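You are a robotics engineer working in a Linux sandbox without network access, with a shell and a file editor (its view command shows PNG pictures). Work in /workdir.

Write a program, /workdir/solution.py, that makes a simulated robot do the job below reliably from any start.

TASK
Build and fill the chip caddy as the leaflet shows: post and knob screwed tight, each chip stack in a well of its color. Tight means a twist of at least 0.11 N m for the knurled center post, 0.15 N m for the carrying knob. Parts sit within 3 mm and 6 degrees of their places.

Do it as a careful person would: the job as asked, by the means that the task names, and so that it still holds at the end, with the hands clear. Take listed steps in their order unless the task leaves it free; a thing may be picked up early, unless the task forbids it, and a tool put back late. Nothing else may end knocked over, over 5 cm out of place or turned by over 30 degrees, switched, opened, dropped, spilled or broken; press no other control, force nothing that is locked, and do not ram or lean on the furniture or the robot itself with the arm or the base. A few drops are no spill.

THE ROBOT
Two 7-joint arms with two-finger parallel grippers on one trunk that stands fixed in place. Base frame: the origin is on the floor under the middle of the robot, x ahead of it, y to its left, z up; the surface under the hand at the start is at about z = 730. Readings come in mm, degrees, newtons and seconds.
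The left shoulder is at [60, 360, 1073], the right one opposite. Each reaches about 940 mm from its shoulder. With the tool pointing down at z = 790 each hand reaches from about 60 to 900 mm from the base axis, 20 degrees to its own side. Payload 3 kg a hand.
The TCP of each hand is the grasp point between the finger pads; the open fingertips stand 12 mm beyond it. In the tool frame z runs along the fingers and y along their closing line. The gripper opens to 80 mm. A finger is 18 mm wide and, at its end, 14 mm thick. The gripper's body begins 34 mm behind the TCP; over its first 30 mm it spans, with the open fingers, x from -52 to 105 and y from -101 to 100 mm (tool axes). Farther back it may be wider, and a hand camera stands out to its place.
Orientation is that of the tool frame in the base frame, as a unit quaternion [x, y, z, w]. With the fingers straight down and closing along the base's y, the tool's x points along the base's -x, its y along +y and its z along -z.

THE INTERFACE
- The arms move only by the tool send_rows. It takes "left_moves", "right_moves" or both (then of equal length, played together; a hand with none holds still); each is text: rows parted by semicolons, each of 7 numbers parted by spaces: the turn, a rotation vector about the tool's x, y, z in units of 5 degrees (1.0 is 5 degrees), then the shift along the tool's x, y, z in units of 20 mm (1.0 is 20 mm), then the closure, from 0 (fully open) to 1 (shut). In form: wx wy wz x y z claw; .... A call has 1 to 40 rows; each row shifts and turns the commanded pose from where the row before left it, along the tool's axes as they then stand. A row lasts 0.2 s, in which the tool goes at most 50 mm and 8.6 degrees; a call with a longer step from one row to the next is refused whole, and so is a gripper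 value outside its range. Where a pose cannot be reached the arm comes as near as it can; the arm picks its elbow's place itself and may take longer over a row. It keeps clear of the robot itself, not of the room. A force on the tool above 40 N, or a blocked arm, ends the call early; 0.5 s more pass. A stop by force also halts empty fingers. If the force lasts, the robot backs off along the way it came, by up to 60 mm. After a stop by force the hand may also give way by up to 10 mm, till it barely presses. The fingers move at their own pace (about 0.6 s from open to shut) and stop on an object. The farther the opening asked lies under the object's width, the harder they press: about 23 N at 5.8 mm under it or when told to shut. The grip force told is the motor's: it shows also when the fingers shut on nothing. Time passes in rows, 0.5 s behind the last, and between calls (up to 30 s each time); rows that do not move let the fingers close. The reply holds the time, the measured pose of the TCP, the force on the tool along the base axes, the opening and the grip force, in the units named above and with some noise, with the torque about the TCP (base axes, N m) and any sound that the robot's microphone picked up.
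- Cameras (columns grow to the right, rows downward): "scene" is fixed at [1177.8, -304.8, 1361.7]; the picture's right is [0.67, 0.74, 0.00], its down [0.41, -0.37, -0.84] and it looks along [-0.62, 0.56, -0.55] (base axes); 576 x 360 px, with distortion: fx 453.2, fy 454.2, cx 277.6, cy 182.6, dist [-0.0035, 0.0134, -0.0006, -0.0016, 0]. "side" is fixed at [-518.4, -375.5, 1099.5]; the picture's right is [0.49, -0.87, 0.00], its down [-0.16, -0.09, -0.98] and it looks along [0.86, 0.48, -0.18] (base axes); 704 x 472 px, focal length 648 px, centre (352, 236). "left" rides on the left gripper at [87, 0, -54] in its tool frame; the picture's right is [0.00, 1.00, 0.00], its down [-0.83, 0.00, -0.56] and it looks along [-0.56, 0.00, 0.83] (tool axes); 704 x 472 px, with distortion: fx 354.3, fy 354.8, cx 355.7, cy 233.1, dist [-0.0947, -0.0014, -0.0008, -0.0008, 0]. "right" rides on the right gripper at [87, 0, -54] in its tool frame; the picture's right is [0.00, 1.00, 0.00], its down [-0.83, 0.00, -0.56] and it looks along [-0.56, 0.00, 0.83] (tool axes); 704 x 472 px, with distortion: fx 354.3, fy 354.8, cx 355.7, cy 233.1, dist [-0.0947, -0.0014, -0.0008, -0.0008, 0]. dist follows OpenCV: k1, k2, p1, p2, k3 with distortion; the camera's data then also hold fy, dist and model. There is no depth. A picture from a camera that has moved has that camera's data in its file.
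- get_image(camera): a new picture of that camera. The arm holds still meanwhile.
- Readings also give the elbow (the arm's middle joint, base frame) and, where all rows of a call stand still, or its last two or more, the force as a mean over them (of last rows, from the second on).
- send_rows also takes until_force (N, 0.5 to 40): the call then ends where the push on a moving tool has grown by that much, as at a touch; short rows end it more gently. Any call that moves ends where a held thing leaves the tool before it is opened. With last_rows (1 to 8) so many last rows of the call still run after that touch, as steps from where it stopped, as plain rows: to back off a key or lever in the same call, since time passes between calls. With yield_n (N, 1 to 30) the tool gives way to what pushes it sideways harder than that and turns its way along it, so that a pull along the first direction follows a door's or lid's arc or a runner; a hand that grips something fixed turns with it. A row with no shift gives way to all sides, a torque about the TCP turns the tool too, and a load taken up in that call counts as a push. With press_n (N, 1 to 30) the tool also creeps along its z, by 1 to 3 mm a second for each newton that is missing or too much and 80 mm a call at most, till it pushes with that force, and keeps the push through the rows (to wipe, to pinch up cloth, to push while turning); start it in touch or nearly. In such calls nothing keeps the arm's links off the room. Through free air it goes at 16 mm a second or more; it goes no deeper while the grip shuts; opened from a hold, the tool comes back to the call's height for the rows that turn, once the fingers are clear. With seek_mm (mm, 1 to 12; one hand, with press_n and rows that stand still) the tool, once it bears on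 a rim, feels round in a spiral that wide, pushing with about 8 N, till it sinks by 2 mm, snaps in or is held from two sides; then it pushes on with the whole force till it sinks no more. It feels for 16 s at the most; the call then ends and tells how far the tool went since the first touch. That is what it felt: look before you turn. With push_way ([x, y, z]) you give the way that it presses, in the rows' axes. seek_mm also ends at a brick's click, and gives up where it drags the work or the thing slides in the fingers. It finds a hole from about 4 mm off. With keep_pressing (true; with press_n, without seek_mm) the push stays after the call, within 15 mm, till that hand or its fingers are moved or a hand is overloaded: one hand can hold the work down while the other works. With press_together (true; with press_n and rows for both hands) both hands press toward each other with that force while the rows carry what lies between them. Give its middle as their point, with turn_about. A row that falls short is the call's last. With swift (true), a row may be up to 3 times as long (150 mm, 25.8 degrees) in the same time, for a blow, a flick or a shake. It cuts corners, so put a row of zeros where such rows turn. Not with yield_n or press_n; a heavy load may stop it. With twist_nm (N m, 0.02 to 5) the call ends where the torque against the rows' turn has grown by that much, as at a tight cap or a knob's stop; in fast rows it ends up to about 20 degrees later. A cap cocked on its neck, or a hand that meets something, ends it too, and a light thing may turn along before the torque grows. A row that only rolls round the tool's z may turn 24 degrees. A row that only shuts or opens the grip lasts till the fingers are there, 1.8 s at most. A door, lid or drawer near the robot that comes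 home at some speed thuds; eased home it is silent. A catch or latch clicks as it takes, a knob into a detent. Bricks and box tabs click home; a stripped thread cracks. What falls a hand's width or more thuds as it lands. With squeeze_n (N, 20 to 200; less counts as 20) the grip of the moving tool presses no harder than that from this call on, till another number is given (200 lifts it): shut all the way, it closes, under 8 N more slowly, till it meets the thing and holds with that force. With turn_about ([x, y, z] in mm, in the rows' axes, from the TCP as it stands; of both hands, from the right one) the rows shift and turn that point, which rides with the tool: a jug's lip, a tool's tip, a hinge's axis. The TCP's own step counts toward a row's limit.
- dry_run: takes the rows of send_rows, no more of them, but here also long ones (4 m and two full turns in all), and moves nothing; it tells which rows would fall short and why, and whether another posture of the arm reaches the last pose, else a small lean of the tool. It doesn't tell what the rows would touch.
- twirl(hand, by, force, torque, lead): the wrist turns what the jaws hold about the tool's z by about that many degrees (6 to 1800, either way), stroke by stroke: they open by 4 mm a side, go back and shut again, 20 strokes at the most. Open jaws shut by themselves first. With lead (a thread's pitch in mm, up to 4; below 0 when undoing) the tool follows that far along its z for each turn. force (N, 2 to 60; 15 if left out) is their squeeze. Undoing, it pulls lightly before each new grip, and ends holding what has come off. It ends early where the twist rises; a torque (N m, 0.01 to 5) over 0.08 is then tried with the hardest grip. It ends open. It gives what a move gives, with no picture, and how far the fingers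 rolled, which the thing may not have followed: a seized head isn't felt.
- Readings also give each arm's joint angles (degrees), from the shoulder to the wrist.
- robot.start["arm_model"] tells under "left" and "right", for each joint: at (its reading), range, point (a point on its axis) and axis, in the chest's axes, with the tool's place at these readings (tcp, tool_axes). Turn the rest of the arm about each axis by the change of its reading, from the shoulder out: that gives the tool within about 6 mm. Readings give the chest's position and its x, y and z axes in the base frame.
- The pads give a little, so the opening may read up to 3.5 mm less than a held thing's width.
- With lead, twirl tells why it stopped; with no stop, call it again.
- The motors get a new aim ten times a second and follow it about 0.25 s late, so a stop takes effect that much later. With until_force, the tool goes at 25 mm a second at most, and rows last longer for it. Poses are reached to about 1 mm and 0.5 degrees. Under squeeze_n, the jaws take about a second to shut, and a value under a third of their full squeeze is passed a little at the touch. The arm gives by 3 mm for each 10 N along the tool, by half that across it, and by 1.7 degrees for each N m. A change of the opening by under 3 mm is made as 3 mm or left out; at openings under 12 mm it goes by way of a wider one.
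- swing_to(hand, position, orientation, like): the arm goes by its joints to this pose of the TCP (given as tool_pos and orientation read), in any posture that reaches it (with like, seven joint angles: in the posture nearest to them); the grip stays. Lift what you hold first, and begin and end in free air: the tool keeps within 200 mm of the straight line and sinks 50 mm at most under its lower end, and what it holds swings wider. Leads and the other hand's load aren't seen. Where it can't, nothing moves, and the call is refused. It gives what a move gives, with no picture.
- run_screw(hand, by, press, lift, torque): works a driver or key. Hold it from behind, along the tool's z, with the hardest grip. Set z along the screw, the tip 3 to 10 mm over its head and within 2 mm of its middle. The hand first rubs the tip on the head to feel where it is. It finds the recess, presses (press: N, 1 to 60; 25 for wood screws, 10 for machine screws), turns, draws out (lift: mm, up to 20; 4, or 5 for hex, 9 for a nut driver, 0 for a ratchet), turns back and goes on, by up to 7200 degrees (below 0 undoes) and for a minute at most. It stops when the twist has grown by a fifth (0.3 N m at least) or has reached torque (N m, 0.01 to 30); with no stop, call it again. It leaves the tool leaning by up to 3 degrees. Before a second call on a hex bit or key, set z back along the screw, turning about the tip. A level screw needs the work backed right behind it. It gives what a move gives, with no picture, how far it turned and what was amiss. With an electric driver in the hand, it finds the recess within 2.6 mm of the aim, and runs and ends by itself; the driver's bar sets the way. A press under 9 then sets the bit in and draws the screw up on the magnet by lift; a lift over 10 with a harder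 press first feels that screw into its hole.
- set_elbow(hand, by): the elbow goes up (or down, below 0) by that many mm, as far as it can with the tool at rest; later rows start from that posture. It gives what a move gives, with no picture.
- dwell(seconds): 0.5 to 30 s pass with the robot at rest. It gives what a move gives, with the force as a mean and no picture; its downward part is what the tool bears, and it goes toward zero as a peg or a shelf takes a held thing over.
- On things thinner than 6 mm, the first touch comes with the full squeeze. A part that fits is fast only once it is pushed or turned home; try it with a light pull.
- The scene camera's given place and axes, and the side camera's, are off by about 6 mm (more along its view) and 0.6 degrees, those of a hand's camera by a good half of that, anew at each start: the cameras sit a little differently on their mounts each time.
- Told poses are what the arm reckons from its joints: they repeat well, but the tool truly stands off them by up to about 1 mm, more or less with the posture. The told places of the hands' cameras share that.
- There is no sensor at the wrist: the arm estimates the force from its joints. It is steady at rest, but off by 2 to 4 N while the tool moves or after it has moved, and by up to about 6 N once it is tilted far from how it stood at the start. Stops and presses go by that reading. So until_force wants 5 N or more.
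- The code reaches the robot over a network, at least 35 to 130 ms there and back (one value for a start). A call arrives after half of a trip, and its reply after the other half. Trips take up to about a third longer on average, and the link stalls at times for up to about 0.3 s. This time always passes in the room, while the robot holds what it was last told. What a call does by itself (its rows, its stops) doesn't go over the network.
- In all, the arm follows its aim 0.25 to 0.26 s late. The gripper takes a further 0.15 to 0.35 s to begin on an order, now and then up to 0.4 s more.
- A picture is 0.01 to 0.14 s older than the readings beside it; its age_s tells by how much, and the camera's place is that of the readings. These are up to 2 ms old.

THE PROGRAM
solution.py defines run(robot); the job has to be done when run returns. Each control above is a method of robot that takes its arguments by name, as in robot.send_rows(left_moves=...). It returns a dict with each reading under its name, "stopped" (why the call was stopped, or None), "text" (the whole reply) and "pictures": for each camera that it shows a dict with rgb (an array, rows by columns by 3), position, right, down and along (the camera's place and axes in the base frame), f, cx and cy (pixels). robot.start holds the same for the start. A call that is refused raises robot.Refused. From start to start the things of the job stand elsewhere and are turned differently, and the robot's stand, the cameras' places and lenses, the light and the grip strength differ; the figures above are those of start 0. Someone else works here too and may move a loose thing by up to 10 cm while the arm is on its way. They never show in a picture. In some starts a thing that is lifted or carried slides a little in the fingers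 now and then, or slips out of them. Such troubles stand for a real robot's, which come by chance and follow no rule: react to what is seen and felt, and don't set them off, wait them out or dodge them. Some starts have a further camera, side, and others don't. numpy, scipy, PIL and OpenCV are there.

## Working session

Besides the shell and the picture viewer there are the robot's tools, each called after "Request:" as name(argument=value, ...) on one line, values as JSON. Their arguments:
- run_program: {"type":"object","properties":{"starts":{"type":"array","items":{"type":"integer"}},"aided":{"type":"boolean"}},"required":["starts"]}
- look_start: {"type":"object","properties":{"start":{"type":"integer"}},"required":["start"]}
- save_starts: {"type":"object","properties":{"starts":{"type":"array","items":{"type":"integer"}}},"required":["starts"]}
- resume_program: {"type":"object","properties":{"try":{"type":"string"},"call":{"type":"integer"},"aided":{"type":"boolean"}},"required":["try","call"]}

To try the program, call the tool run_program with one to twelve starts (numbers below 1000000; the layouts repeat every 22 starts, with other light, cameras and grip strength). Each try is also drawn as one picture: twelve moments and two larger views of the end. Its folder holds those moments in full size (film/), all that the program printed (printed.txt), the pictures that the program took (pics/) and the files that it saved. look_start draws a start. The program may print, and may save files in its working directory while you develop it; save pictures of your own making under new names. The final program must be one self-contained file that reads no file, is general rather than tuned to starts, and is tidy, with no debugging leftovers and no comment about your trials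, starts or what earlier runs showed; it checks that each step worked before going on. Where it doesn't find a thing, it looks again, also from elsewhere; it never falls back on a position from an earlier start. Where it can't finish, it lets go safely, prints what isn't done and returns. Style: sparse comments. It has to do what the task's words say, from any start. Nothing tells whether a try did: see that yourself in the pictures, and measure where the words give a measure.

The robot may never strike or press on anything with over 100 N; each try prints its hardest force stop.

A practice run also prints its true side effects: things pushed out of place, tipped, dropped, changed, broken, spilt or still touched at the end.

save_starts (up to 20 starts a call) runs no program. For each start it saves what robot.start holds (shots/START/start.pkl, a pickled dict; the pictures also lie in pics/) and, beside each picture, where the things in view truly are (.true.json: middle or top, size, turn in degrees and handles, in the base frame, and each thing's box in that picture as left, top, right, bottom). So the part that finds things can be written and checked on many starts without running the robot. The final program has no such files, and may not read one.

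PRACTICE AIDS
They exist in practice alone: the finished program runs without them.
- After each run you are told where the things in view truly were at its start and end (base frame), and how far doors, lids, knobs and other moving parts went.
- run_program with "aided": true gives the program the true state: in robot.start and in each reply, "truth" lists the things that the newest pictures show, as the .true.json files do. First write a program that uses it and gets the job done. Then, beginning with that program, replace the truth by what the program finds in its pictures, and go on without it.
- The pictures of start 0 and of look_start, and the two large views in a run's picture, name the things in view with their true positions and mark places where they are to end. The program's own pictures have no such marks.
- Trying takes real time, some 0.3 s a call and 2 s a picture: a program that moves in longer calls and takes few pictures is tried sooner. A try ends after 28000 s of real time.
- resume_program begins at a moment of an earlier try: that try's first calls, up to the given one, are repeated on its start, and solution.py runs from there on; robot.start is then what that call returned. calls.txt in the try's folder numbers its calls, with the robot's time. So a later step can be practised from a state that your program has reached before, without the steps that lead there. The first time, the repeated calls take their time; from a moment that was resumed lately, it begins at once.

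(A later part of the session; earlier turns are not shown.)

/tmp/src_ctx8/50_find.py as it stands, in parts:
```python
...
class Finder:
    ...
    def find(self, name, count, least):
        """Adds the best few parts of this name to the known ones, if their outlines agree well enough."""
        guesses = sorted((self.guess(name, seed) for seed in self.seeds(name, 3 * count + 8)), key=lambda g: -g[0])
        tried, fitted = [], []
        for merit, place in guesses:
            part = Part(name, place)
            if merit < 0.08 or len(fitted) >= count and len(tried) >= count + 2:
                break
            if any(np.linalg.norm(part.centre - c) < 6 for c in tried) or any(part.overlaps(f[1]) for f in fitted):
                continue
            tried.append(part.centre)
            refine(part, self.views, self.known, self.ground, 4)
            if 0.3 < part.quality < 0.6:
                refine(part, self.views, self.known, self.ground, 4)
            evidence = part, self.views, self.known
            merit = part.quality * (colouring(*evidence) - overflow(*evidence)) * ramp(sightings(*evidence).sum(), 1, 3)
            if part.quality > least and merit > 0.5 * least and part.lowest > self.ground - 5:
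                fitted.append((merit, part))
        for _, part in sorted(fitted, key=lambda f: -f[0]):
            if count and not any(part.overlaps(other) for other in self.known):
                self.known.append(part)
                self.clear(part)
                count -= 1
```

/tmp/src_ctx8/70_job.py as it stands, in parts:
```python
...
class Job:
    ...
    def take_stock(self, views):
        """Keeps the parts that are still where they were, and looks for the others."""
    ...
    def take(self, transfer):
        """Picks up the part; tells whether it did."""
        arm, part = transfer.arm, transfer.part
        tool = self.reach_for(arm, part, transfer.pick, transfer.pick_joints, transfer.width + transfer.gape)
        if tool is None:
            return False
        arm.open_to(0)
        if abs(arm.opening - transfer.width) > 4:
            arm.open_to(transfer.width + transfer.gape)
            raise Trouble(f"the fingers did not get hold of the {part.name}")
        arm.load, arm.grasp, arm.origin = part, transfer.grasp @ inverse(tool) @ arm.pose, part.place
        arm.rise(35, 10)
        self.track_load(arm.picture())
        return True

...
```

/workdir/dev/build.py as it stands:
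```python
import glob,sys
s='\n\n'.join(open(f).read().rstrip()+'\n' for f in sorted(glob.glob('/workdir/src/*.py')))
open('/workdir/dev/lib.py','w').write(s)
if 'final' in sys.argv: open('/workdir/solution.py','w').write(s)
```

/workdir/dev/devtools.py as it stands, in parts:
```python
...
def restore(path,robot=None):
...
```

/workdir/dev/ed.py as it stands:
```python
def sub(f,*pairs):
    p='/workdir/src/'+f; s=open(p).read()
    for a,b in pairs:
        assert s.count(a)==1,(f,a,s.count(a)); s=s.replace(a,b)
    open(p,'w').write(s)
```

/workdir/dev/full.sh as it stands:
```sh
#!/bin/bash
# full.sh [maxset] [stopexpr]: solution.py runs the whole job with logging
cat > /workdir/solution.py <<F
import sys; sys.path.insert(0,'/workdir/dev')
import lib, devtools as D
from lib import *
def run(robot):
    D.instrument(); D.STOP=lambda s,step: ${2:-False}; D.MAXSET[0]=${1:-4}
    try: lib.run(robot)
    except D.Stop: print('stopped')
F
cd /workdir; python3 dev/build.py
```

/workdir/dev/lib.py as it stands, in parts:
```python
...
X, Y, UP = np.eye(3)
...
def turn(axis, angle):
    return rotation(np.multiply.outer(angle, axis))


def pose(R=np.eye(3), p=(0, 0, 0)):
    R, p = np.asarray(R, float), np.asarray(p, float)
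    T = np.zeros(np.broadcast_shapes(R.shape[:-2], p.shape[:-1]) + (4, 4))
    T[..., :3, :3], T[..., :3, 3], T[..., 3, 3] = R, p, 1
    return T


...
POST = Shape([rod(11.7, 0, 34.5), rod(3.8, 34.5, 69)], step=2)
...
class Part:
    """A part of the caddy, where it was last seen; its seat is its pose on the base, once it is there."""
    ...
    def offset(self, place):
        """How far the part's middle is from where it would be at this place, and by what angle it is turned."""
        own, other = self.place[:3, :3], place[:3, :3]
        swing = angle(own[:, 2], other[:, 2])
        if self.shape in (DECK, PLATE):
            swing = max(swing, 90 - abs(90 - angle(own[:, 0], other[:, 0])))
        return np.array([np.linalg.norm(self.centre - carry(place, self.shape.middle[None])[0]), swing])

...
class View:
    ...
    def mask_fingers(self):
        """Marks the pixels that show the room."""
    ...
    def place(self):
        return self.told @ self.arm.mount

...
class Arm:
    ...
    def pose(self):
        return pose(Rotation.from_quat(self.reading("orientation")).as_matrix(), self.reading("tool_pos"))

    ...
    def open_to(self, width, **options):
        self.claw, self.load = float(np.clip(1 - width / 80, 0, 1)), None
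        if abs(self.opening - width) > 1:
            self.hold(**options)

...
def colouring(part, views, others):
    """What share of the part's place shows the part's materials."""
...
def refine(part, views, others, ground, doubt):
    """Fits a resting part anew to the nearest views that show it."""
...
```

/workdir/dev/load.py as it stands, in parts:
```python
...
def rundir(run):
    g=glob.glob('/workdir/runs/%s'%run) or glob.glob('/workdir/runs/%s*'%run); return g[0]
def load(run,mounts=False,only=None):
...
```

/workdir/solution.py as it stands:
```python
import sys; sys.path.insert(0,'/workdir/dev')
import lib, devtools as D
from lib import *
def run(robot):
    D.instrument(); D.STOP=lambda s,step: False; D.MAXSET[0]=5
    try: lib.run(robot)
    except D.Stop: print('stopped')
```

```bash
cd /workdir; cat dev/t_find.py; cat dev/load.py; cat dev/devtools.py; grep -E "^(TAKE|TROUBLE|SURVEY|   LOWER)" runs/034_start65/log.txt runs/034_start81/log.txt runs/034_start55/log.txt | cut -d: -f2-
```

```text
from load import *
from lib import *
import time
NM={'brass pillar':'pillar','purple card deck':'deck','guide plate':'plate','caddy base':'base'}
res={}
for s in [int(a) for a in sys.argv[1:] if a!='-v'] or STARTS:
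    vs,arms,T=survey(s); t=time.time()
    g=T[2,3]-29; base=Part('base',T); plate=Part('plate',spot_plate(vs,T[2,3]-20)); refine(plate,vs,[base],g,3); known=[base,plate]
    t0=time.time()-t; passes=0
    for least in (0.56,0.5,0.45):
        miss={n:k[2]-sum(p.name==n for p in known) for n,k in KINDS.items()}; miss={n:c for n,c in miss.items() if c}
        if not miss: break
        F=Finder(vs,TABLE,g,known,miss); passes+=1
        for n,c in miss.items(): F.find(n,c,least)
    for p in known[2:]: refine(p,vs,known,g,1.5)
    t1=time.time()-t; ter=Terrain(vs,g,known); print('passes',passes,end=' ')
    im=heat(ter.fixed,720,1000); im=(im*(1-0.6*(np.minimum(ter.litter,1)*(ter.fixed<745))[...,None])).astype(np.uint8); im[ter.room>25]//=2; im[ter.room>25]+=100
    for p in known: im[ter.cells(carry(p.place,p.shape.edges[:,:3]))]=255
    save(im[80:560,180:700][::-1,::-1],'t%d'%s); pickle.dump(ter,open('/workdir/dev/ter%d.pkl'%s,'wb'))
    tr=truth(s); line=''
    for p in known[1:]:
        c=[np.array(x['centre'])-p.centre for x in tr if NM.get(x['name'],x['name'].replace(' chip',''))==p.name]
        e=min(np.linalg.norm(x) for x in c) if c else -1
        if e>3 or p.quality<0.6: line+=' %s:%.1f/%.2f/%.0f'%(p.name[:3],e,p.quality,p.tilt)
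    print(s,len(known),'t %.1f %.1f %.1f'%(t0,t1,time.time()-t),line)
    res[s]=[(p.name,p.place) for p in known]
    save(tile([overlay(v,[(p.shape,p.place) for p in known],col=(0,255,255)) for v in (vs[4],vs[9],vs[11],vs[-2])],2),'f%d'%s)
    pickle.dump(res[s],open('/workdir/dev/found%d.pkl'%s,'wb'))

import sys,glob,json,re,os
sys.path.insert(0,'/workdir/dev')
import numpy as np, cv2, lib
np.set_printoptions(suppress=True,precision=2,linewidth=170)
class FakeArm:
    def __init__(s,side): s.side=side; s.mount=np.eye(4)
def rundir(run):
    g=glob.glob('/workdir/runs/%s'%run) or glob.glob('/workdir/runs/%s*'%run); return g[0]
def load(run,mounts=False,only=None):
    d=rundir(run); fs=[f for f in sorted(glob.glob(d+'/pics/*.png'),key=lambda f:int(os.path.basename(f).split('_')[0])) if '/000_' not in f]
    meta=[json.loads(l) for l in open(d+'/views.jsonl')]
    fs=fs[len(fs)-len(meta):]
    arms={s:FakeArm(s) for s in('left','right')}; vs=[]
    for f,m in zip(fs,meta):
        a=arms[m['side']]; a.opening=m['opening']; a.camera=np.array(m['camera'])
        if mounts: a.mount=np.array(m['mount'])
        if only is not None and m['n'] not in only: continue
        j=json.load(open(f[:-4]+'.json')); j['rgb']=cv2.imread(f)[:,:,::-1]
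        v=lib.View(j,a); v.file=f; v.n=m['n']; vs.append(v)
    return vs,arms
def save(im,n='m'): cv2.imwrite('/workdir/v/%s.png'%n,np.ascontiguousarray(np.clip(im,0,255).astype(np.uint8)[:,:,::-1] if im.ndim==3 else np.clip(im,0,255).astype(np.uint8)))
def tile(ims,cols):
    h=max(i.shape[0] for i in ims); w=max(i.shape[1] for i in ims)
    out=np.zeros((h*((len(ims)+cols-1)//cols),w*cols,3),np.uint8)
    for k,i in enumerate(ims): out[k//cols*h:k//cols*h+i.shape[0],k%cols*w:k%cols*w+i.shape[1]]=i if i.ndim==3 else i[...,None]
    return out
def truth(start):
    seen=[]
    for f in glob.glob('/workdir/shots/%d/pics/*.true.json'%(start%22)):
        for t in json.load(open(f))['things']:
            if not any(s['name']==t['name'] and s['centre']==t['centre'] for s in seen): seen.append(t)
    return seen
def heat(h,lo,hi): return cv2.applyColorMap(np.clip((np.nan_to_num(h,nan=lo)-lo)/(hi-lo)*255,0,255).astype(np.uint8),cv2.COLORMAP_TURBO)[:,:,::-1]*np.isfinite(h)[...,None].astype(np.uint8)
def overlay(v,items,s=1,col=(255,255,0)):
    im=cv2.resize(v.rgb,None,fx=s,fy=s,interpolation=cv2.INTER_CUBIC)
    for shape,T in items:
        P,_=shape.outline(lib.carry(lib.inverse(T),v.eye[None])[0])
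        for u in (v.project(lib.carry(T,P))+.5)*s-.5:
            x,y=int(round(u[0])),int(round(u[1]))
            if 0<=x<im.shape[1] and 0<=y<im.shape[0]: im[y,x]=col
    return im
def crop(v,shape,T,size=200,others=(),mm=None):
    c=lib.carry(T,shape.middle[None])[0]; u=v.project(c); r=(mm or shape.size*1.25)*v.focal[0]/np.linalg.norm(c-v.eye)*1.15; s=size/2/r
    M=np.array([[s,0,size/2-u[0]*s],[0,s,size/2-u[1]*s]]); im=cv2.warpAffine(v.rgb,M,(size,size),flags=cv2.INTER_CUBIC)
    for sh,TT,col in [(shape,T,(0,255,255))]+[(a,b,(255,0,255)) for a,b in others]:
        P,_=sh.outline(lib.carry(lib.inverse(TT),v.eye[None])[0])
        for q in v.project(lib.carry(TT,P))*s+M[:,2]:
            x,y=int(round(q[0])),int(round(q[1]))
            if 0<=x<size and 0<=y<size: im[y,x]=col
    return im
STARTS=tuple(range(22,44))
import pickle
def survey(s):
    vs,arms=load('01[23]_start%d'%s); T,arms['left'].mount,arms['right'].mount=pickle.load(open('/workdir/dev/calib.pkl','rb'))[s]
    for v in vs: v.mask_fingers()
    for a in arms.values(): a.white=lib.white_of([v for v in vs if v.arm is a],T)
    return vs,arms,T

COL=dict(brass=(255,200,0),wood=(130,70,20),black=(90,90,90),purple=(200,0,255),red=(255,0,0),green=(0,255,0),blue=(0,80,255),white=(255,255,255),mat=(60,50,20),table=(0,50,60))
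def classes(v): return np.clip(sum(m[...,None]*np.array(COL[k]) for k,m in v.materials.items()),0,255).astype(np.uint8)
import numpy as np, json, time, os, pickle, traceback
import lib
np.set_printoptions(suppress=True,precision=1,linewidth=170)
N=[0]
def log(*a):
    with open('log.txt','a') as f: print(*a,file=f)
def statics():
    d={'shape:'+k:getattr(lib,k) for k in('BASE','PLATE','POST','PILLAR','KNOB','STACK','DECK')}
    d.update({'seat:%d:%d'%(i,j):s for i,st in enumerate(lib.STEPS) for j,(_,s) in enumerate(st)}); return d
def dump(job,path):
    ids={id(v):k for k,v in statics().items()}; ids[id(job.left.robot)]='robot'
    class P(pickle.Pickler):
        def persistent_id(s,o): return ids.get(id(o))
    rd=job.left.readings; pics=rd.pop('pictures'); ter=job.terrain; job.terrain=getattr(ter,'path',None)
    if ter is not None and job.terrain is None:
        ter.path=job.terrain=os.path.abspath('ter%d.pkl'%N[0]); pickle.dump(ter,open(ter.path,'wb'))
    P(open(path,'wb')).dump((job,N[0])); rd['pictures']=pics; job.terrain=ter
def restore(path,robot=None):
    d=statics(); d['robot']=robot
    class U(pickle.Unpickler):
        def persistent_load(s,k): return d[k]
    job,n=U(open(path,'rb')).load(); N[0]=n
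    if job.terrain: job.terrain=pickle.load(open(job.terrain,'rb'))
    job.left.readings['pictures']={}
    if job.terrain and not hasattr(job.terrain,'wall'): job.terrain.wall=job.terrain.ys[np.argmax(job.terrain.fixed[300]>1100)]
    job.__dict__.setdefault('bumps',np.zeros((0,3)))
    for p in job.parts: p.place=lib.pose(lib.Rotation.from_matrix(p.place[:3,:3]).as_matrix(),p.place[:3,3])
    if robot: job.left.readings.update(robot.start)
    return job
def six(T): return np.r_[T[:3,3],lib.rotation_vector(T[:3,:3])]
TRUTH=[]
def instrument():
    orig=lib.Arm.call
    def call(s,control,**a):
        t=time.time(); err=None; r=s.readings
        try: st=orig(s,control,**a)
        except lib.Trouble as e:
            err=e; st=str(e)
        if err is None or 'refused' not in st: N[0]+=1
        o={k:v for k,v in a.items() if not k.endswith('_moves') and k not in('like','orientation','hand','position','camera')}
        n=sum(v.count(';')+1 for k,v in a.items() if k.endswith('_moves'))
        if control=='get_image':
            if 'truth' in r: TRUTH[:]=r['truth']
            with open('views.jsonl','a') as f: f.write(json.dumps(dict(n=N[0],side=s.side,opening=s.opening,camera=s.camera.tolist(),mount=s.mount.tolist(),white=None if s.white is None else s.white.tolist(),truth=r.get('truth')))+'\n')
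            log(f" {N[0]} {s.side[0]} pic")
        else:
            extra=[x[:150] for x in r['text'].split('\n') if x and not x.startswith(('left_','right_','chest','time','left joints','right joints','stopped','truth'))]
            log(f" {N[0]} {s.side[0]} {control[:5]} n{n} {o or ''} t{r['time']:.0f} p={np.array(s.reading('tool_pos'))} {'' if 'until_force' in a or 'press_n' in a or 'squeeze_n' in a or n==1 else 'e=%s q=%s '%(np.rint(s.reading('elbow')).astype(int),np.rint(s.joints).astype(int))}F={s.reading('ft_force')} {'Tz=%s '%s.reading('torque')[2] if 'press_n' in a or 'squeeze_n' in a else ''}w={s.opening}/{s.reading('grip_force')} {(st or '')[:75]} {extra or ''} ({time.time()-t:.0f}s)")
        if err: raise err
        return st
    lib.Arm.call=call
    pic=lib.Arm.picture
    def picture(s):
        v=pic(s); v.n=N[0]; return v
    lib.Arm.picture=picture
    def note(kind,p,views,before,ok,others):
        tr=[np.array(x['centre'])-p.centre for x in TRUTH if 'centre' in x and x['name'].split()[-1]==p.name.split()[-1] or x['name']=='caddy base'==p.name]
        e=min(tr,key=np.linalg.norm) if tr else ''
        col=lib.colouring(p,views,others) if views and all(v.arm.white is not None for v in views) else -1
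        if len(views)<6 or not ok: log(f"   {kind} {p.name} {ok} q{p.quality:.2f} col{col:.2f} c={p.centre} tilt{p.tilt:.1f} moved={p.centre-lib.carry(before,p.shape.middle[None])[0]} {p.offset(before)[1]:.1f}deg err={e}")
        with open('fits.jsonl','a') as f: f.write(json.dumps(dict(kind=kind,name=p.name,views=[v.n for v in views],place=p.place.tolist(),before=before.tolist(),q=p.quality))+'\n')
    J=lib.Job
    def wrap(name,fn):
        o=getattr(J,name); setattr(J,name,lambda s,*a,**k:fn(o,s,*a,**k))
    def is_there(o,s,p,views,d):
        b=p.place; ok=o(s,p,views,d); note('there',p,views,b,ok,s.parts); return ok
    def is_seated(o,s,p,views):
        b=s.base.place@p.seat; ok=o(s,p,views); note('seated',p,views,b,ok,s.parts); return ok
    def track_caddy(o,s,views,d):
        p=s.guide; b=p.place; ok=o(s,views,d); note('caddy',p,views,b,ok,s.parts); return ok
    def track_load(o,s,view):
        p=view.arm.load; b=p.place; o(s,view); note('load',p,[view],b,True,s.parts)
    def take(o,s,t):
        g=t.grasp
        log(f"TAKE {t.part.name} {t.part.centre} tilt{t.part.tilt:.0f} {t.arm.side} cost{t.cost:.1f} lean{lib.angle_about(lib.Y,-lib.UP,g[:3,2]):.0f} h{(g@[0,0,3.5,1])[2]:.0f} tilts {lib.angle(t.pick[:3,2],-lib.UP):.0f}/{lib.angle(t.put[:3,2],-lib.UP):.0f} -> {'seat' if t.target.seat is not None else 'spot'} {t.target.centre}")
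        return o(s,t)
    td=lib.Arm.touch_down; H=[]
    def touch_down(s,*a):
        h=td(s,*a); H.append(h); log(f"   touch {h:.1f}"); return h
    lib.Arm.touch_down=touch_down
    def insert(o,s,arm,tool,*a):
        H.clear(); ok=o(s,arm,tool,*a); log(f"   LOWER {ok} off={arm.pose[:3,3]-tool[:3,3]} {np.array(H)}"); return ok
    def advance(o,s,step):
        dump(s,'ck%d.pkl'%N[0]); log('CHECKPOINT',N[0],'clock %.0f'%(time.time()-T0))
        if STOP(s,step): raise Stop
        try: return o(s,step)
        except (lib.Trouble,ValueError) as e:
            log('TROUBLE',e,[(f.name,f.lineno) for f in traceback.extract_tb(e.__traceback__) if 'lib' in f.filename]); raise
    def survey(o,s):
        try: o(s); log('SURVEY',N[0],'missing',[n for n in lib.KINDS if s.missing(n)],'seated',sum(p.seat is not None for p in s.parts))
        except (lib.Trouble,ValueError) as e:
            log('TROUBLE survey',e,[(f.name,f.lineno) for f in traceback.extract_tb(e.__traceback__) if 'lib' in f.filename]); raise
    def withdraw(o,s,arm):
        if s.setbacks>MAXSET[0]: raise Stop
        return o(s,arm)
    for k,f in dict(is_there=is_there,is_seated=is_seated,track_caddy=track_caddy,track_load=track_load,take=take,insert=insert,advance=advance,survey=survey,withdraw=withdraw).items(): wrap(k,f)
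class Stop(Exception): pass
T0=time.time(); MAXSET=[3]
def STOP(s,step): return False
SURVEY 50 missing [] seated 1
TAKE post [506.  -57.4 741.8] tilt90 left cost13.9 lean70 h58 tilts 25/70 -> seat [587.7 206.6 793.6]
   LOWER True off=[ 0.  -0.5  6.3] [12.9  6.4]
TAKE pillar [567.  -27.1 764.6] tilt0 left cost1.2 lean0 h34 tilts 0/0 -> seat [625.1 117.4 778.3]
   LOWER True off=[ 0.4 -0.7 -0.5] [-0.5]
TAKE pillar [684.1  33.1 764.6] tilt0 left cost1.4 lean0 h34 tilts 0/0 -> seat [552.2 292.6 778.3]
   LOWER True off=[0.4 0.6 1.6] [1.6]
TAKE pillar [736.2 -24.9 764.6] tilt0 left cost2.3 lean15 h34 tilts 15/15 -> seat [676.8 240.8 777.6]
   LOWER True off=[ 0.1 -0.5  0.8] [7.3 6.2 0.9]
TAKE pillar [597.2 -21.4 745.8] tilt90 left cost15.9 lean64 h37 tilts 30/64 -> seat [500.4 168.3 777.2]
   LOWER True off=[ 0.3 -0.2 -0.8] [-0.8]
TAKE plate [370.2  78.3 751.1] tilt0 left cost1.8 lean0 h16 tilts 0/0 -> seat [590.2 205.6 808.4]
   LOWER True off=[ 0.3 -0.9  0.4] [0.4]
TAKE deck [411.  271.3 783.6] tilt0 left cost2.8 lean0 h80 tilts 30/30 -> seat [588.5 236.4 794.5]
   LOWER True off=[-0.  -1.4 -0.5] [50.  49.8 50.3 50.1 50.2 -0.4]
TAKE deck [312.7 271.1 783.6] tilt0 right cost3.4 lean-0 h80 tilts 15/15 -> seat [589.1 178.2 794.7]
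   LOWER True off=[0.2 0.2 0.2] [0.2]
TAKE red stack [794.6 280.6 780.6] tilt0 left cost1.8 lean0 h70 tilts 0/0 -> seat [644.  261.8 792.2]
   LOWER True off=[ 0.  -2.   0.8] [51.3 51.5 51.7 51.5 10.4 10.5 10.5 10.6 10.6 10.9 10.8 10.5  0.8]
TAKE white stack [824.1 222.6 780.6] tilt0 left cost1.9 lean0 h70 tilts 0/0 -> seat [666.9 209.  791.4]
   LOWER True off=[-0.9 -2.   1.5] [52.7 52.7 49.8 49.7 49.8 50.  50.1  8.9  8.7  8.8  8.9  9.1  8.8  8.7 -1.2]
TAKE red stack [824.3 150.7 780.6] tilt0 left cost2.1 lean-15 h76 tilts 15/15 -> seat [534.2 152.8 790.9]
   LOWER True off=[-0.2 -0.1  1.2] [1.2]
TAKE white stack [ 790.1 -105.   749.6] tilt90 right cost8.7 lean58 h70 tilts 32/58 -> seat [511.4 207.6 792.4]
TROUBLE the white stack slipped out of the hand [('advance', 1882), ('take', 1772), ('rise', 670), ('go', 654), ('move', 649), ('send', 635), ('call', 628)]
SURVEY 482 missing [] seated 12
TAKE white stack [ 789.5 -106.9  749.6] tilt90 right cost9.5 lean60 h76 tilts 30/60 -> seat [511.6 207.9 791.9]
   LOWER True off=[ 0.  -0.1  1.9] [11.6 52.6 -0.7]
TAKE green stack [751.5 223.1 780.6] tilt0 left cost1.6 lean0 h76 tilts 0/0 -> seat [589.5 285.2 792.8]
   LOWER True off=[ 0.  -0.2 -0.4] [-0.4]
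TAKE blue stack [751.5 151.3 780.6] tilt0 left cost2.6 lean0 h76 tilts 0/0 -> seat [533.4 263.7 791.7]
   LOWER True off=[ 0.9 -1.2  1.7] [1.8]
TAKE green stack [848.5  83.  780.6] tilt0 left cost3.8 lean15 h70 tilts 15/15 -> seat [589.5 130.4 791.2]
   LOWER True off=[0.1 0.1 0.2] [0.2]
TAKE blue stack [930.  310.2 749.6] tilt90 left cost12.7 lean64 h76 tilts 26/64 -> seat [644.9 154.4 791.6]
   LOWER True off=[ 0.6 -0.9  2.6] [12.1 53.5  8.9 -0.9]
TAKE knob [873.8   4.6 751.4] tilt69 right cost7.1 lean-30 h51 tilts 39/30 -> seat [590.4 208.5 851.6]
   LOWER True off=[ 0.7 -0.6  9.5] [11.8  9. ]
SURVEY 50 missing [] seated 1
TAKE post [563.4  21.4 752.7] tilt90 left cost6.1 lean75 h58 tilts 15/75 -> seat [589.9 198.4 795.5]
   LOWER True off=[-1.   0.4  5.4] [12.8  5.7]
TAKE pillar [604.3  -4.8 766.5] tilt0 left cost1.4 lean0 h30 tilts 0/0 -> seat [556.8 283.9 782.3]
   LOWER True off=[-1.2  0.9  0.1] [6.7 7.4 6.3 5.9 7.  6.7 6.7 8.2 6.6 6.1 0.1]
TAKE pillar [780.1 -42.5 766.5] tilt0 left cost3.2 lean-15 h37 tilts 15/15 -> seat [678.5 232.4 779.1]
   LOWER True off=[-0.6  0.5  2.4] [2.5]
TAKE pillar [804.1   1.6 766.5] tilt0 right cost5.0 lean45 h34 tilts 45/45 -> seat [501.  163.2 779.1]
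   LOWER True off=[-1.8 -1.5  0.6] [ 8.1  8.2  5.8  5.8  5.8  6.   6.   5.7  5.8  5.9  6.   6.   6.   4.2 -1.5]
TAKE pillar [536.1 -65.  738.7] tilt90 right cost10.5 lean64 h37 tilts 26/64 -> seat [624.1 110.  780.6]
   LOWER True off=[-0.9 -0.4 -1.7] [ 4.8  6.3  4.9  4.8 -1.7]
TAKE plate [369.3  75.1 753. ] tilt0 left cost1.9 lean0 h16 tilts 0/0 -> seat [590.2 197.9 809.6]
   LOWER True off=[-0.1  0.6 -0.3] [-0.3]
TAKE deck [316.5 269.2 785.5] tilt0 right cost3.7 lean-0 h80 tilts 15/15 -> seat [591.1 227.8 796.1]
   LOWER True off=[-0.1  0.5 -0.5] [-0.5]
TAKE deck [278.2 382.4 750.7] tilt78 right cost7.0 lean0 h80 tilts 26/52 -> seat [589.5 168.7 797.6]
TAKE deck [451.1  35.5 785.5] tilt0 left cost0.6 lean0 h80 tilts 0/0 -> seat [590.  168.  797.4]
   LOWER True off=[ 0.4  0.  -0.9] [-0.9]
TAKE red stack [754.7 282.5 782.5] tilt0 left cost1.1 lean0 h70 tilts 0/0 -> seat [646.3 252.3 792.9]
   LOWER True off=[ 0.5  1.3 -0. ] [0.1]
TAKE white stack [750.4  66.5 782.5] tilt0 left cost1.6 lean0 h70 tilts 0/0 -> seat [668.  197.1 793.7]
   LOWER True off=[-0.5  1.5  0.1] [0.2]
TAKE red stack [824.7 136.9 782.5] tilt0 left cost1.8 lean15 h70 tilts 15/15 -> seat [533.9 144.6 793.7]
   LOWER True off=[ 1.   0.6 -0.3] [-0.2]
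TAKE white stack [846.2 210.3 782.5] tilt0 left cost2.0 lean15 h76 tilts 15/15 -> seat [512.  199.5 793.2]
   LOWER True off=[0.  1.4 1.3] [11.1 11.2 10.9  1.3]
TAKE green stack [753.3 210.7 782.5] tilt0 left cost1.1 lean0 h76 tilts 0/0 -> seat [591.4 276.1 793.4]
   LOWER True off=[ 1.5  0.9 -0.6] [-0.4]
TAKE blue stack [752.1 138.7 782.5] tilt0 left cost2.0 lean0 h76 tilts 0/0 -> seat [536.7 254.7 793.5]
   LOWER True off=[-0.8  0.8  0.1] [0.2]
TAKE green stack [ 690.3 -106.9  751.5] tilt90 right cost6.0 lean-45 h64 tilts 45/45 -> seat [588.8 120.1 794.8]
   LOWER True off=[ 0.8  0.  -1. ] [-0.9]
TAKE blue stack [855.6 381.3 751.5] tilt90 left cost8.9 lean70 h76 tilts 21/70 -> spot [464.   36.  782.5]
TAKE blue stack [464.5  35.6 782.5] tilt0 left cost3.6 lean0 h70 tilts 0/0 -> seat [644.6 140.3 794.4]
   LOWER True off=[-0.1  1.2 -0.7] [-0.7]
TAKE knob [865.9  57.1 753.4] tilt69 left cost3.6 lean45 h51 tilts 24/45 -> seat [590.3 198.  853.2]
TAKE knob [863.8  53.6 750.1] tilt69 left cost3.3 lean45 h54 tilts 24/45 -> seat [590.3 198.  853.2]
   LOWER True off=[0.3 0.5 7.1] [10.9  7.5]
SURVEY 50 missing [] seated 1
TAKE post [756.  -36.6 741.7] tilt90 right cost5.3 lean115 h12 tilts 25/25 -> spot [524.   72.  750.7]
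TAKE post [525.5  71.9 750.7] tilt90 left cost13.7 lean82 h58 tilts 11/82 -> seat [587.8 204.3 793.5]
   LOWER True off=[ 0.3 -0.2  5.7] [12.5  6.2]
TAKE pillar [583.6 -12.  764.5] tilt0 left cost1.3 lean0 h34 tilts 0/0 -> seat [625.7 116.  778.7]
   LOWER True off=[ 0.6 -0.7 -0.3] [-0.3]
TAKE pillar [534.8  16.9 764.5] tilt0 left cost1.2 lean0 h34 tilts 0/0 -> seat [675.1 241.3 778.4]
   LOWER True off=[ 0.1  0.  -0.1] [-0.1]
TAKE pillar [726.7  25.1 764.5] tilt0 left cost2.0 lean15 h34 tilts 15/15 -> seat [550.3 291.  777.9]
   LOWER True off=[-0.1 -0.3 -0.3] [-0.3]
TAKE pillar [650.7 -61.  736.8] tilt90 right cost8.2 lean64 h34 tilts 26/64 -> seat [500.8 166.1 778.2]
   LOWER True off=[-0.5  0.2 -1.2] [ 5.1  5.4  5.   5.3 -1.2]
TAKE plate [369.7  76.6 750.9] tilt0 left cost1.9 lean0 h16 tilts 0/0 -> seat [588.1 204.  808.1]
   LOWER True off=[ 0.2 -0.1  0.5] [0.5]
TAKE deck [411.1 269.6 783.5] tilt0 left cost2.8 lean0 h75 tilts 30/30 -> seat [587.1 233.1 794.8]
   LOWER True off=[ 0.2 -0.5 -0.3] [-0.2]
TAKE deck [312.8 269.7 783.5] tilt0 right cost3.4 lean-0 h80 tilts 15/15 -> seat [587.8 173.6 794.9]
   LOWER True off=[ 0.4  0.4 -0.3] [ 9.4 -0.3]
TAKE red stack [751.  292.1 780.6] tilt0 left cost1.5 lean0 h70 tilts 0/0 -> seat [642.  259.2 792.2]
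   LOWER True off=[0.2 0.1 0.5] [0.5]
TAKE white stack [751.3  76.1 780.5] tilt0 left cost1.6 lean0 h70 tilts 0/0 -> seat [665.2 205.3 791.9]
   LOWER True off=[ 1.  -0.2  1.1] [51.7  1.1]
TAKE white stack [824.  219.8 780.5] tilt0 left cost2.1 lean15 h76 tilts 15/15 -> seat [509.4 202.  791.9]
   LOWER True off=[0.7 0.3 1.8] [1.8]
TAKE red stack [824.  147.9 780.5] tilt0 left cost2.4 lean15 h76 tilts 15/15 -> seat [532.9 147.7 791.6]
   LOWER True off=[0.2 0.1 1.4] [10.8 10.5 11.1  1.4]
TAKE green stack [751.1 220.2 780.6] tilt0 left cost1.4 lean0 h70 tilts 0/0 -> seat [588.2 126.1 791.8]
   LOWER True off=[ 1.3 -0.7  0.6] [0.7]
TAKE blue stack [751.2 148.2 780.5] tilt0 left cost1.2 lean0 h70 tilts 0/0 -> seat [531.7 258.6 792.2]
   LOWER True off=[0.3 0.6 0.9] [10.4  9.5  0.9]
TAKE green stack [839.1  69.8 780.6] tilt0 left cost5.3 lean15 h76 tilts 15/15 -> seat [586.3 282.3 792.2]
   LOWER True off=[0.4 0.5 0.7] [9.9 0.7]
TAKE blue stack [925.4 311.9 749.5] tilt90 left cost6.1 lean64 h76 tilts 26/64 -> spot [464.   36.  780.5]
TAKE blue stack [464.3  35.7 784. ] tilt1 left cost3.8 lean0 h70 tilts 1/0 -> seat [643.8 150.1 792.1]
   LOWER True off=[-0.  -0.5  1.5] [10.9  1.6]
TAKE knob [857.  -45.9 751.3] tilt69 left cost18.3 lean38 h54 tilts 36/38 -> seat [587.1 203.3 851.4]
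   LOWER True off=[1.4 0.6 8.1] [12.3 10.8 11.  10.8 10.9 10.9 10.8 10.8  7.1]
```

```bash
cd /workdir/dev; export OMP_NUM_THREADS=1; cat > t_flip.py <<'E'
from load import *
from lib import *
import devtools as D
def views_of(run,job,hi,lo=0):
    vs,arms=load(run,only=range(lo,hi+1))
    for a in job.arms: arms[a.side].mount=a.mount; arms[a.side].white=a.white
    for v in vs: v.mask_fingers()
    return vs
if __name__=='__main__':
  for run in sorted(glob.glob('/workdir/runs/03[24]_start*')+glob.glob('/workdir/runs/029_start*')):
    run=os.path.basename(run); ck=min(int(re.findall(r'ck(\d+)',f)[0]) for f in glob.glob(rundir(run)+'/ck*.pkl'))
    job=D.restore(rundir(run)+'/ck%d.pkl'%ck); vs=views_of(run,job,ck)
    p=next(p for p in job.parts if p.name=='post'); o=Part('post',p.place@pose(turn(X,180),34.5*UP)); others=[q for q in job.parts if q is not p]
    for x in (p,o): refine(x,vs,others,job.ground,2)
    print(run,'tilt %.0f'%p.tilt,*['q%.2f c%.2f low%.0f |'%(x.quality,colouring(x,vs,others),x.lowest-job.ground) for x in (p,o)],' '.join('%s%.2f'%(q.name[:2],q.quality) for q in others[1:]),flush=True)
E
python3 t_flip.py
```

```text
029_start45 tilt 74 q0.79 c0.85 low0 | q0.51 c0.74 low0 | pl0.83 re0.72 re0.70 gr0.68 gr0.69 bl0.72 bl0.75 wh0.72 wh0.68 de0.76 de0.76 kn0.77 pi0.85 pi0.82 pi0.78 pi0.73
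029_start46 tilt 0 q0.84 c0.98 low9 | q0.67 c0.92 low-26 | pl0.81 re0.77 re0.74 gr0.70 gr0.72 bl0.78 bl0.72 wh0.85 wh0.75 de0.79 de0.73 kn0.81 pi0.82 pi0.80 pi0.79 pi0.76
029_start47 tilt 90 q0.79 c0.84 low9 | q0.56 c0.73 low9 | pl0.75 re0.76 re0.74 gr0.70 gr0.67 bl0.76 bl0.69 wh0.85 wh0.73 de0.69 de0.70 kn0.76 pi0.85 pi0.78 pi0.71 pi0.74
029_start48 tilt 90 q0.77 c0.92 low0 | q0.47 c0.82 low0 | pl0.85 re0.80 re0.77 gr0.75 gr0.67 bl0.72 bl0.76 wh0.76 wh0.72 de0.75 de0.73 kn0.79 pi0.85 pi0.86 pi0.85 pi0.69
032_start58 tilt 90 q0.80 c0.93 low9 | q0.53 c0.83 low9 | pl0.85 re0.78 re0.76 gr0.73 gr0.71 bl0.75 bl0.76 wh0.79 wh0.77 de0.68 de0.89 kn0.83 pi0.85 pi0.85 pi0.86 pi0.85
032_start59 tilt 90 q0.71 c0.97 low9 | q0.47 c0.86 low9 | pl0.83 re0.76 re0.75 gr0.77 gr0.68 bl0.73 bl0.77 wh0.74 wh0.74 de0.70 de0.74 kn0.82 pi0.85 pi0.86 pi0.82 pi0.78
032_start61 tilt 90 q0.73 c0.87 low9 | q0.45 c0.77 low9 | pl0.81 re0.64 gr0.64 bl0.63 bl0.67 wh0.63 de0.70 de0.81 kn0.69 pi0.74 pi0.65 pi0.59 pi0.59 re0.64 gr0.58 wh0.54
032_start63 tilt 90 q0.76 c0.94 low9 | q0.48 c0.84 low9 | pl0.81 re0.75 re0.71 gr0.67 gr0.69 bl0.77 bl0.70 wh0.74 wh0.70 de0.77 de0.76 kn0.74 pi0.84 pi0.84 pi0.84 pi0.79
034_start55 tilt 90 q0.77 c0.86 low0 | q0.50 c0.76 low0 | pl0.81 re0.75 re0.73 gr0.72 gr0.73 bl0.73 bl0.78 wh0.77 wh0.72 de0.72 de0.72 kn0.81 pi0.84 pi0.82 pi0.83 pi0.79
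034_start62 tilt 90 q0.60 c0.78 low9 | q0.80 c0.82 low9 | pl0.81 re0.76 re0.75 gr0.77 gr0.71 bl0.76 bl0.63 wh0.66 wh0.74 de0.72 de0.77 kn0.74 pi0.76 pi0.83 pi0.81 pi0.81
034_start65 tilt 90 q0.77 c0.87 low0 | q0.51 c0.77 low0 | pl0.84 re0.75 re0.74 gr0.72 gr0.69 bl0.76 bl0.70 wh0.84 wh0.71 de0.74 de0.74 kn0.76 pi0.81 pi0.80 pi0.78 pi0.76
034_start81 tilt 90 q0.71 c0.87 low9 | q0.46 c0.76 low9 | pl0.71 re0.73 re0.71 gr0.79 gr0.69 bl0.68 bl0.73 wh0.70 wh0.65 de0.72 de0.72 kn0.80 pi0.80 pi0.80 pi0.79 pi0.76
```

```bash
cd /workdir/dev; export OMP_NUM_THREADS=1; cat ed.py; python3 - <<'E'
from ed import sub
sub('50_find.py',("""            if 0.3 < part.quality < 0.6:
                refine(part, self.views, self.known, self.ground, 4)
""","""            if 0.3 < part.quality < 0.6:
                refine(part, self.views, self.known, self.ground, 4)
            if part.shape is POST:
                # The post's thick end fits either way round.
                other = Part(name, part.place @ pose(turn(X, 180), POST.solids[0, 3] * UP))
                refine(other, self.views, self.known, self.ground, 2)
                part = other if other.quality > part.quality and other.lowest > self.ground - 5 else part
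"""))
sub('70_job.py',("""            arm.open_to(transfer.width + transfer.gape)
            raise Trouble""","""            arm.open_to(transfer.width + transfer.gape)
            self.parts.remove(part)
            raise Trouble"""))
E
python3 build.py; cat > t_refind.py <<'E'
from t_flip import *
for run in sys.argv[1:]:
    ck=min(int(re.findall(r'ck(\d+)',f)[0]) for f in glob.glob(rundir(run)+'/ck*.pkl'))
    job=D.restore(rundir(run)+'/ck%d.pkl'%ck); vs=views_of(run,job,ck); old=job.parts[1:]; job.parts=job.parts[:1]; job.take_stock(vs)
    print(run,len(job.parts),' '.join('%s%.2f/%.0f'%(p.name[:3],p.quality,min(p.offset(o.place)[0] for o in old if o.name==p.name)) for p in job.parts[1:]))
E
python3 t_refind.py 034_start62 029_start46
```

```text
def sub(f,*pairs):
    p='/workdir/src/'+f; s=open(p).read()
    for a,b in pairs:
        assert s.count(a)==1,(f,a,s.count(a)); s=s.replace(a,b)
    open(p,'w').write(s)
034_start62 18 pla0.81/0 red0.76/0 red0.75/0 gre0.77/0 gre0.71/0 blu0.76/0 blu0.63/0 whi0.66/0 whi0.74/0 dec0.72/0 dec0.77/0 kno0.74/0 pos0.79/34 pil0.76/0 pil0.83/0 pil0.81/0 pil0.81/0
029_start46 18 pla0.81/0 red0.77/0 red0.74/0 gre0.72/0 gre0.71/0 blu0.77/0 blu0.70/0 whi0.85/0 whi0.73/0 dec0.78/0 dec0.72/0 kno0.81/0 pos0.85/0 pil0.82/0 pil0.78/0 pil0.77/0 pil0.65/2
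```

```bash
cd /workdir
dev/full.sh 5
```

```text
(no output)
```

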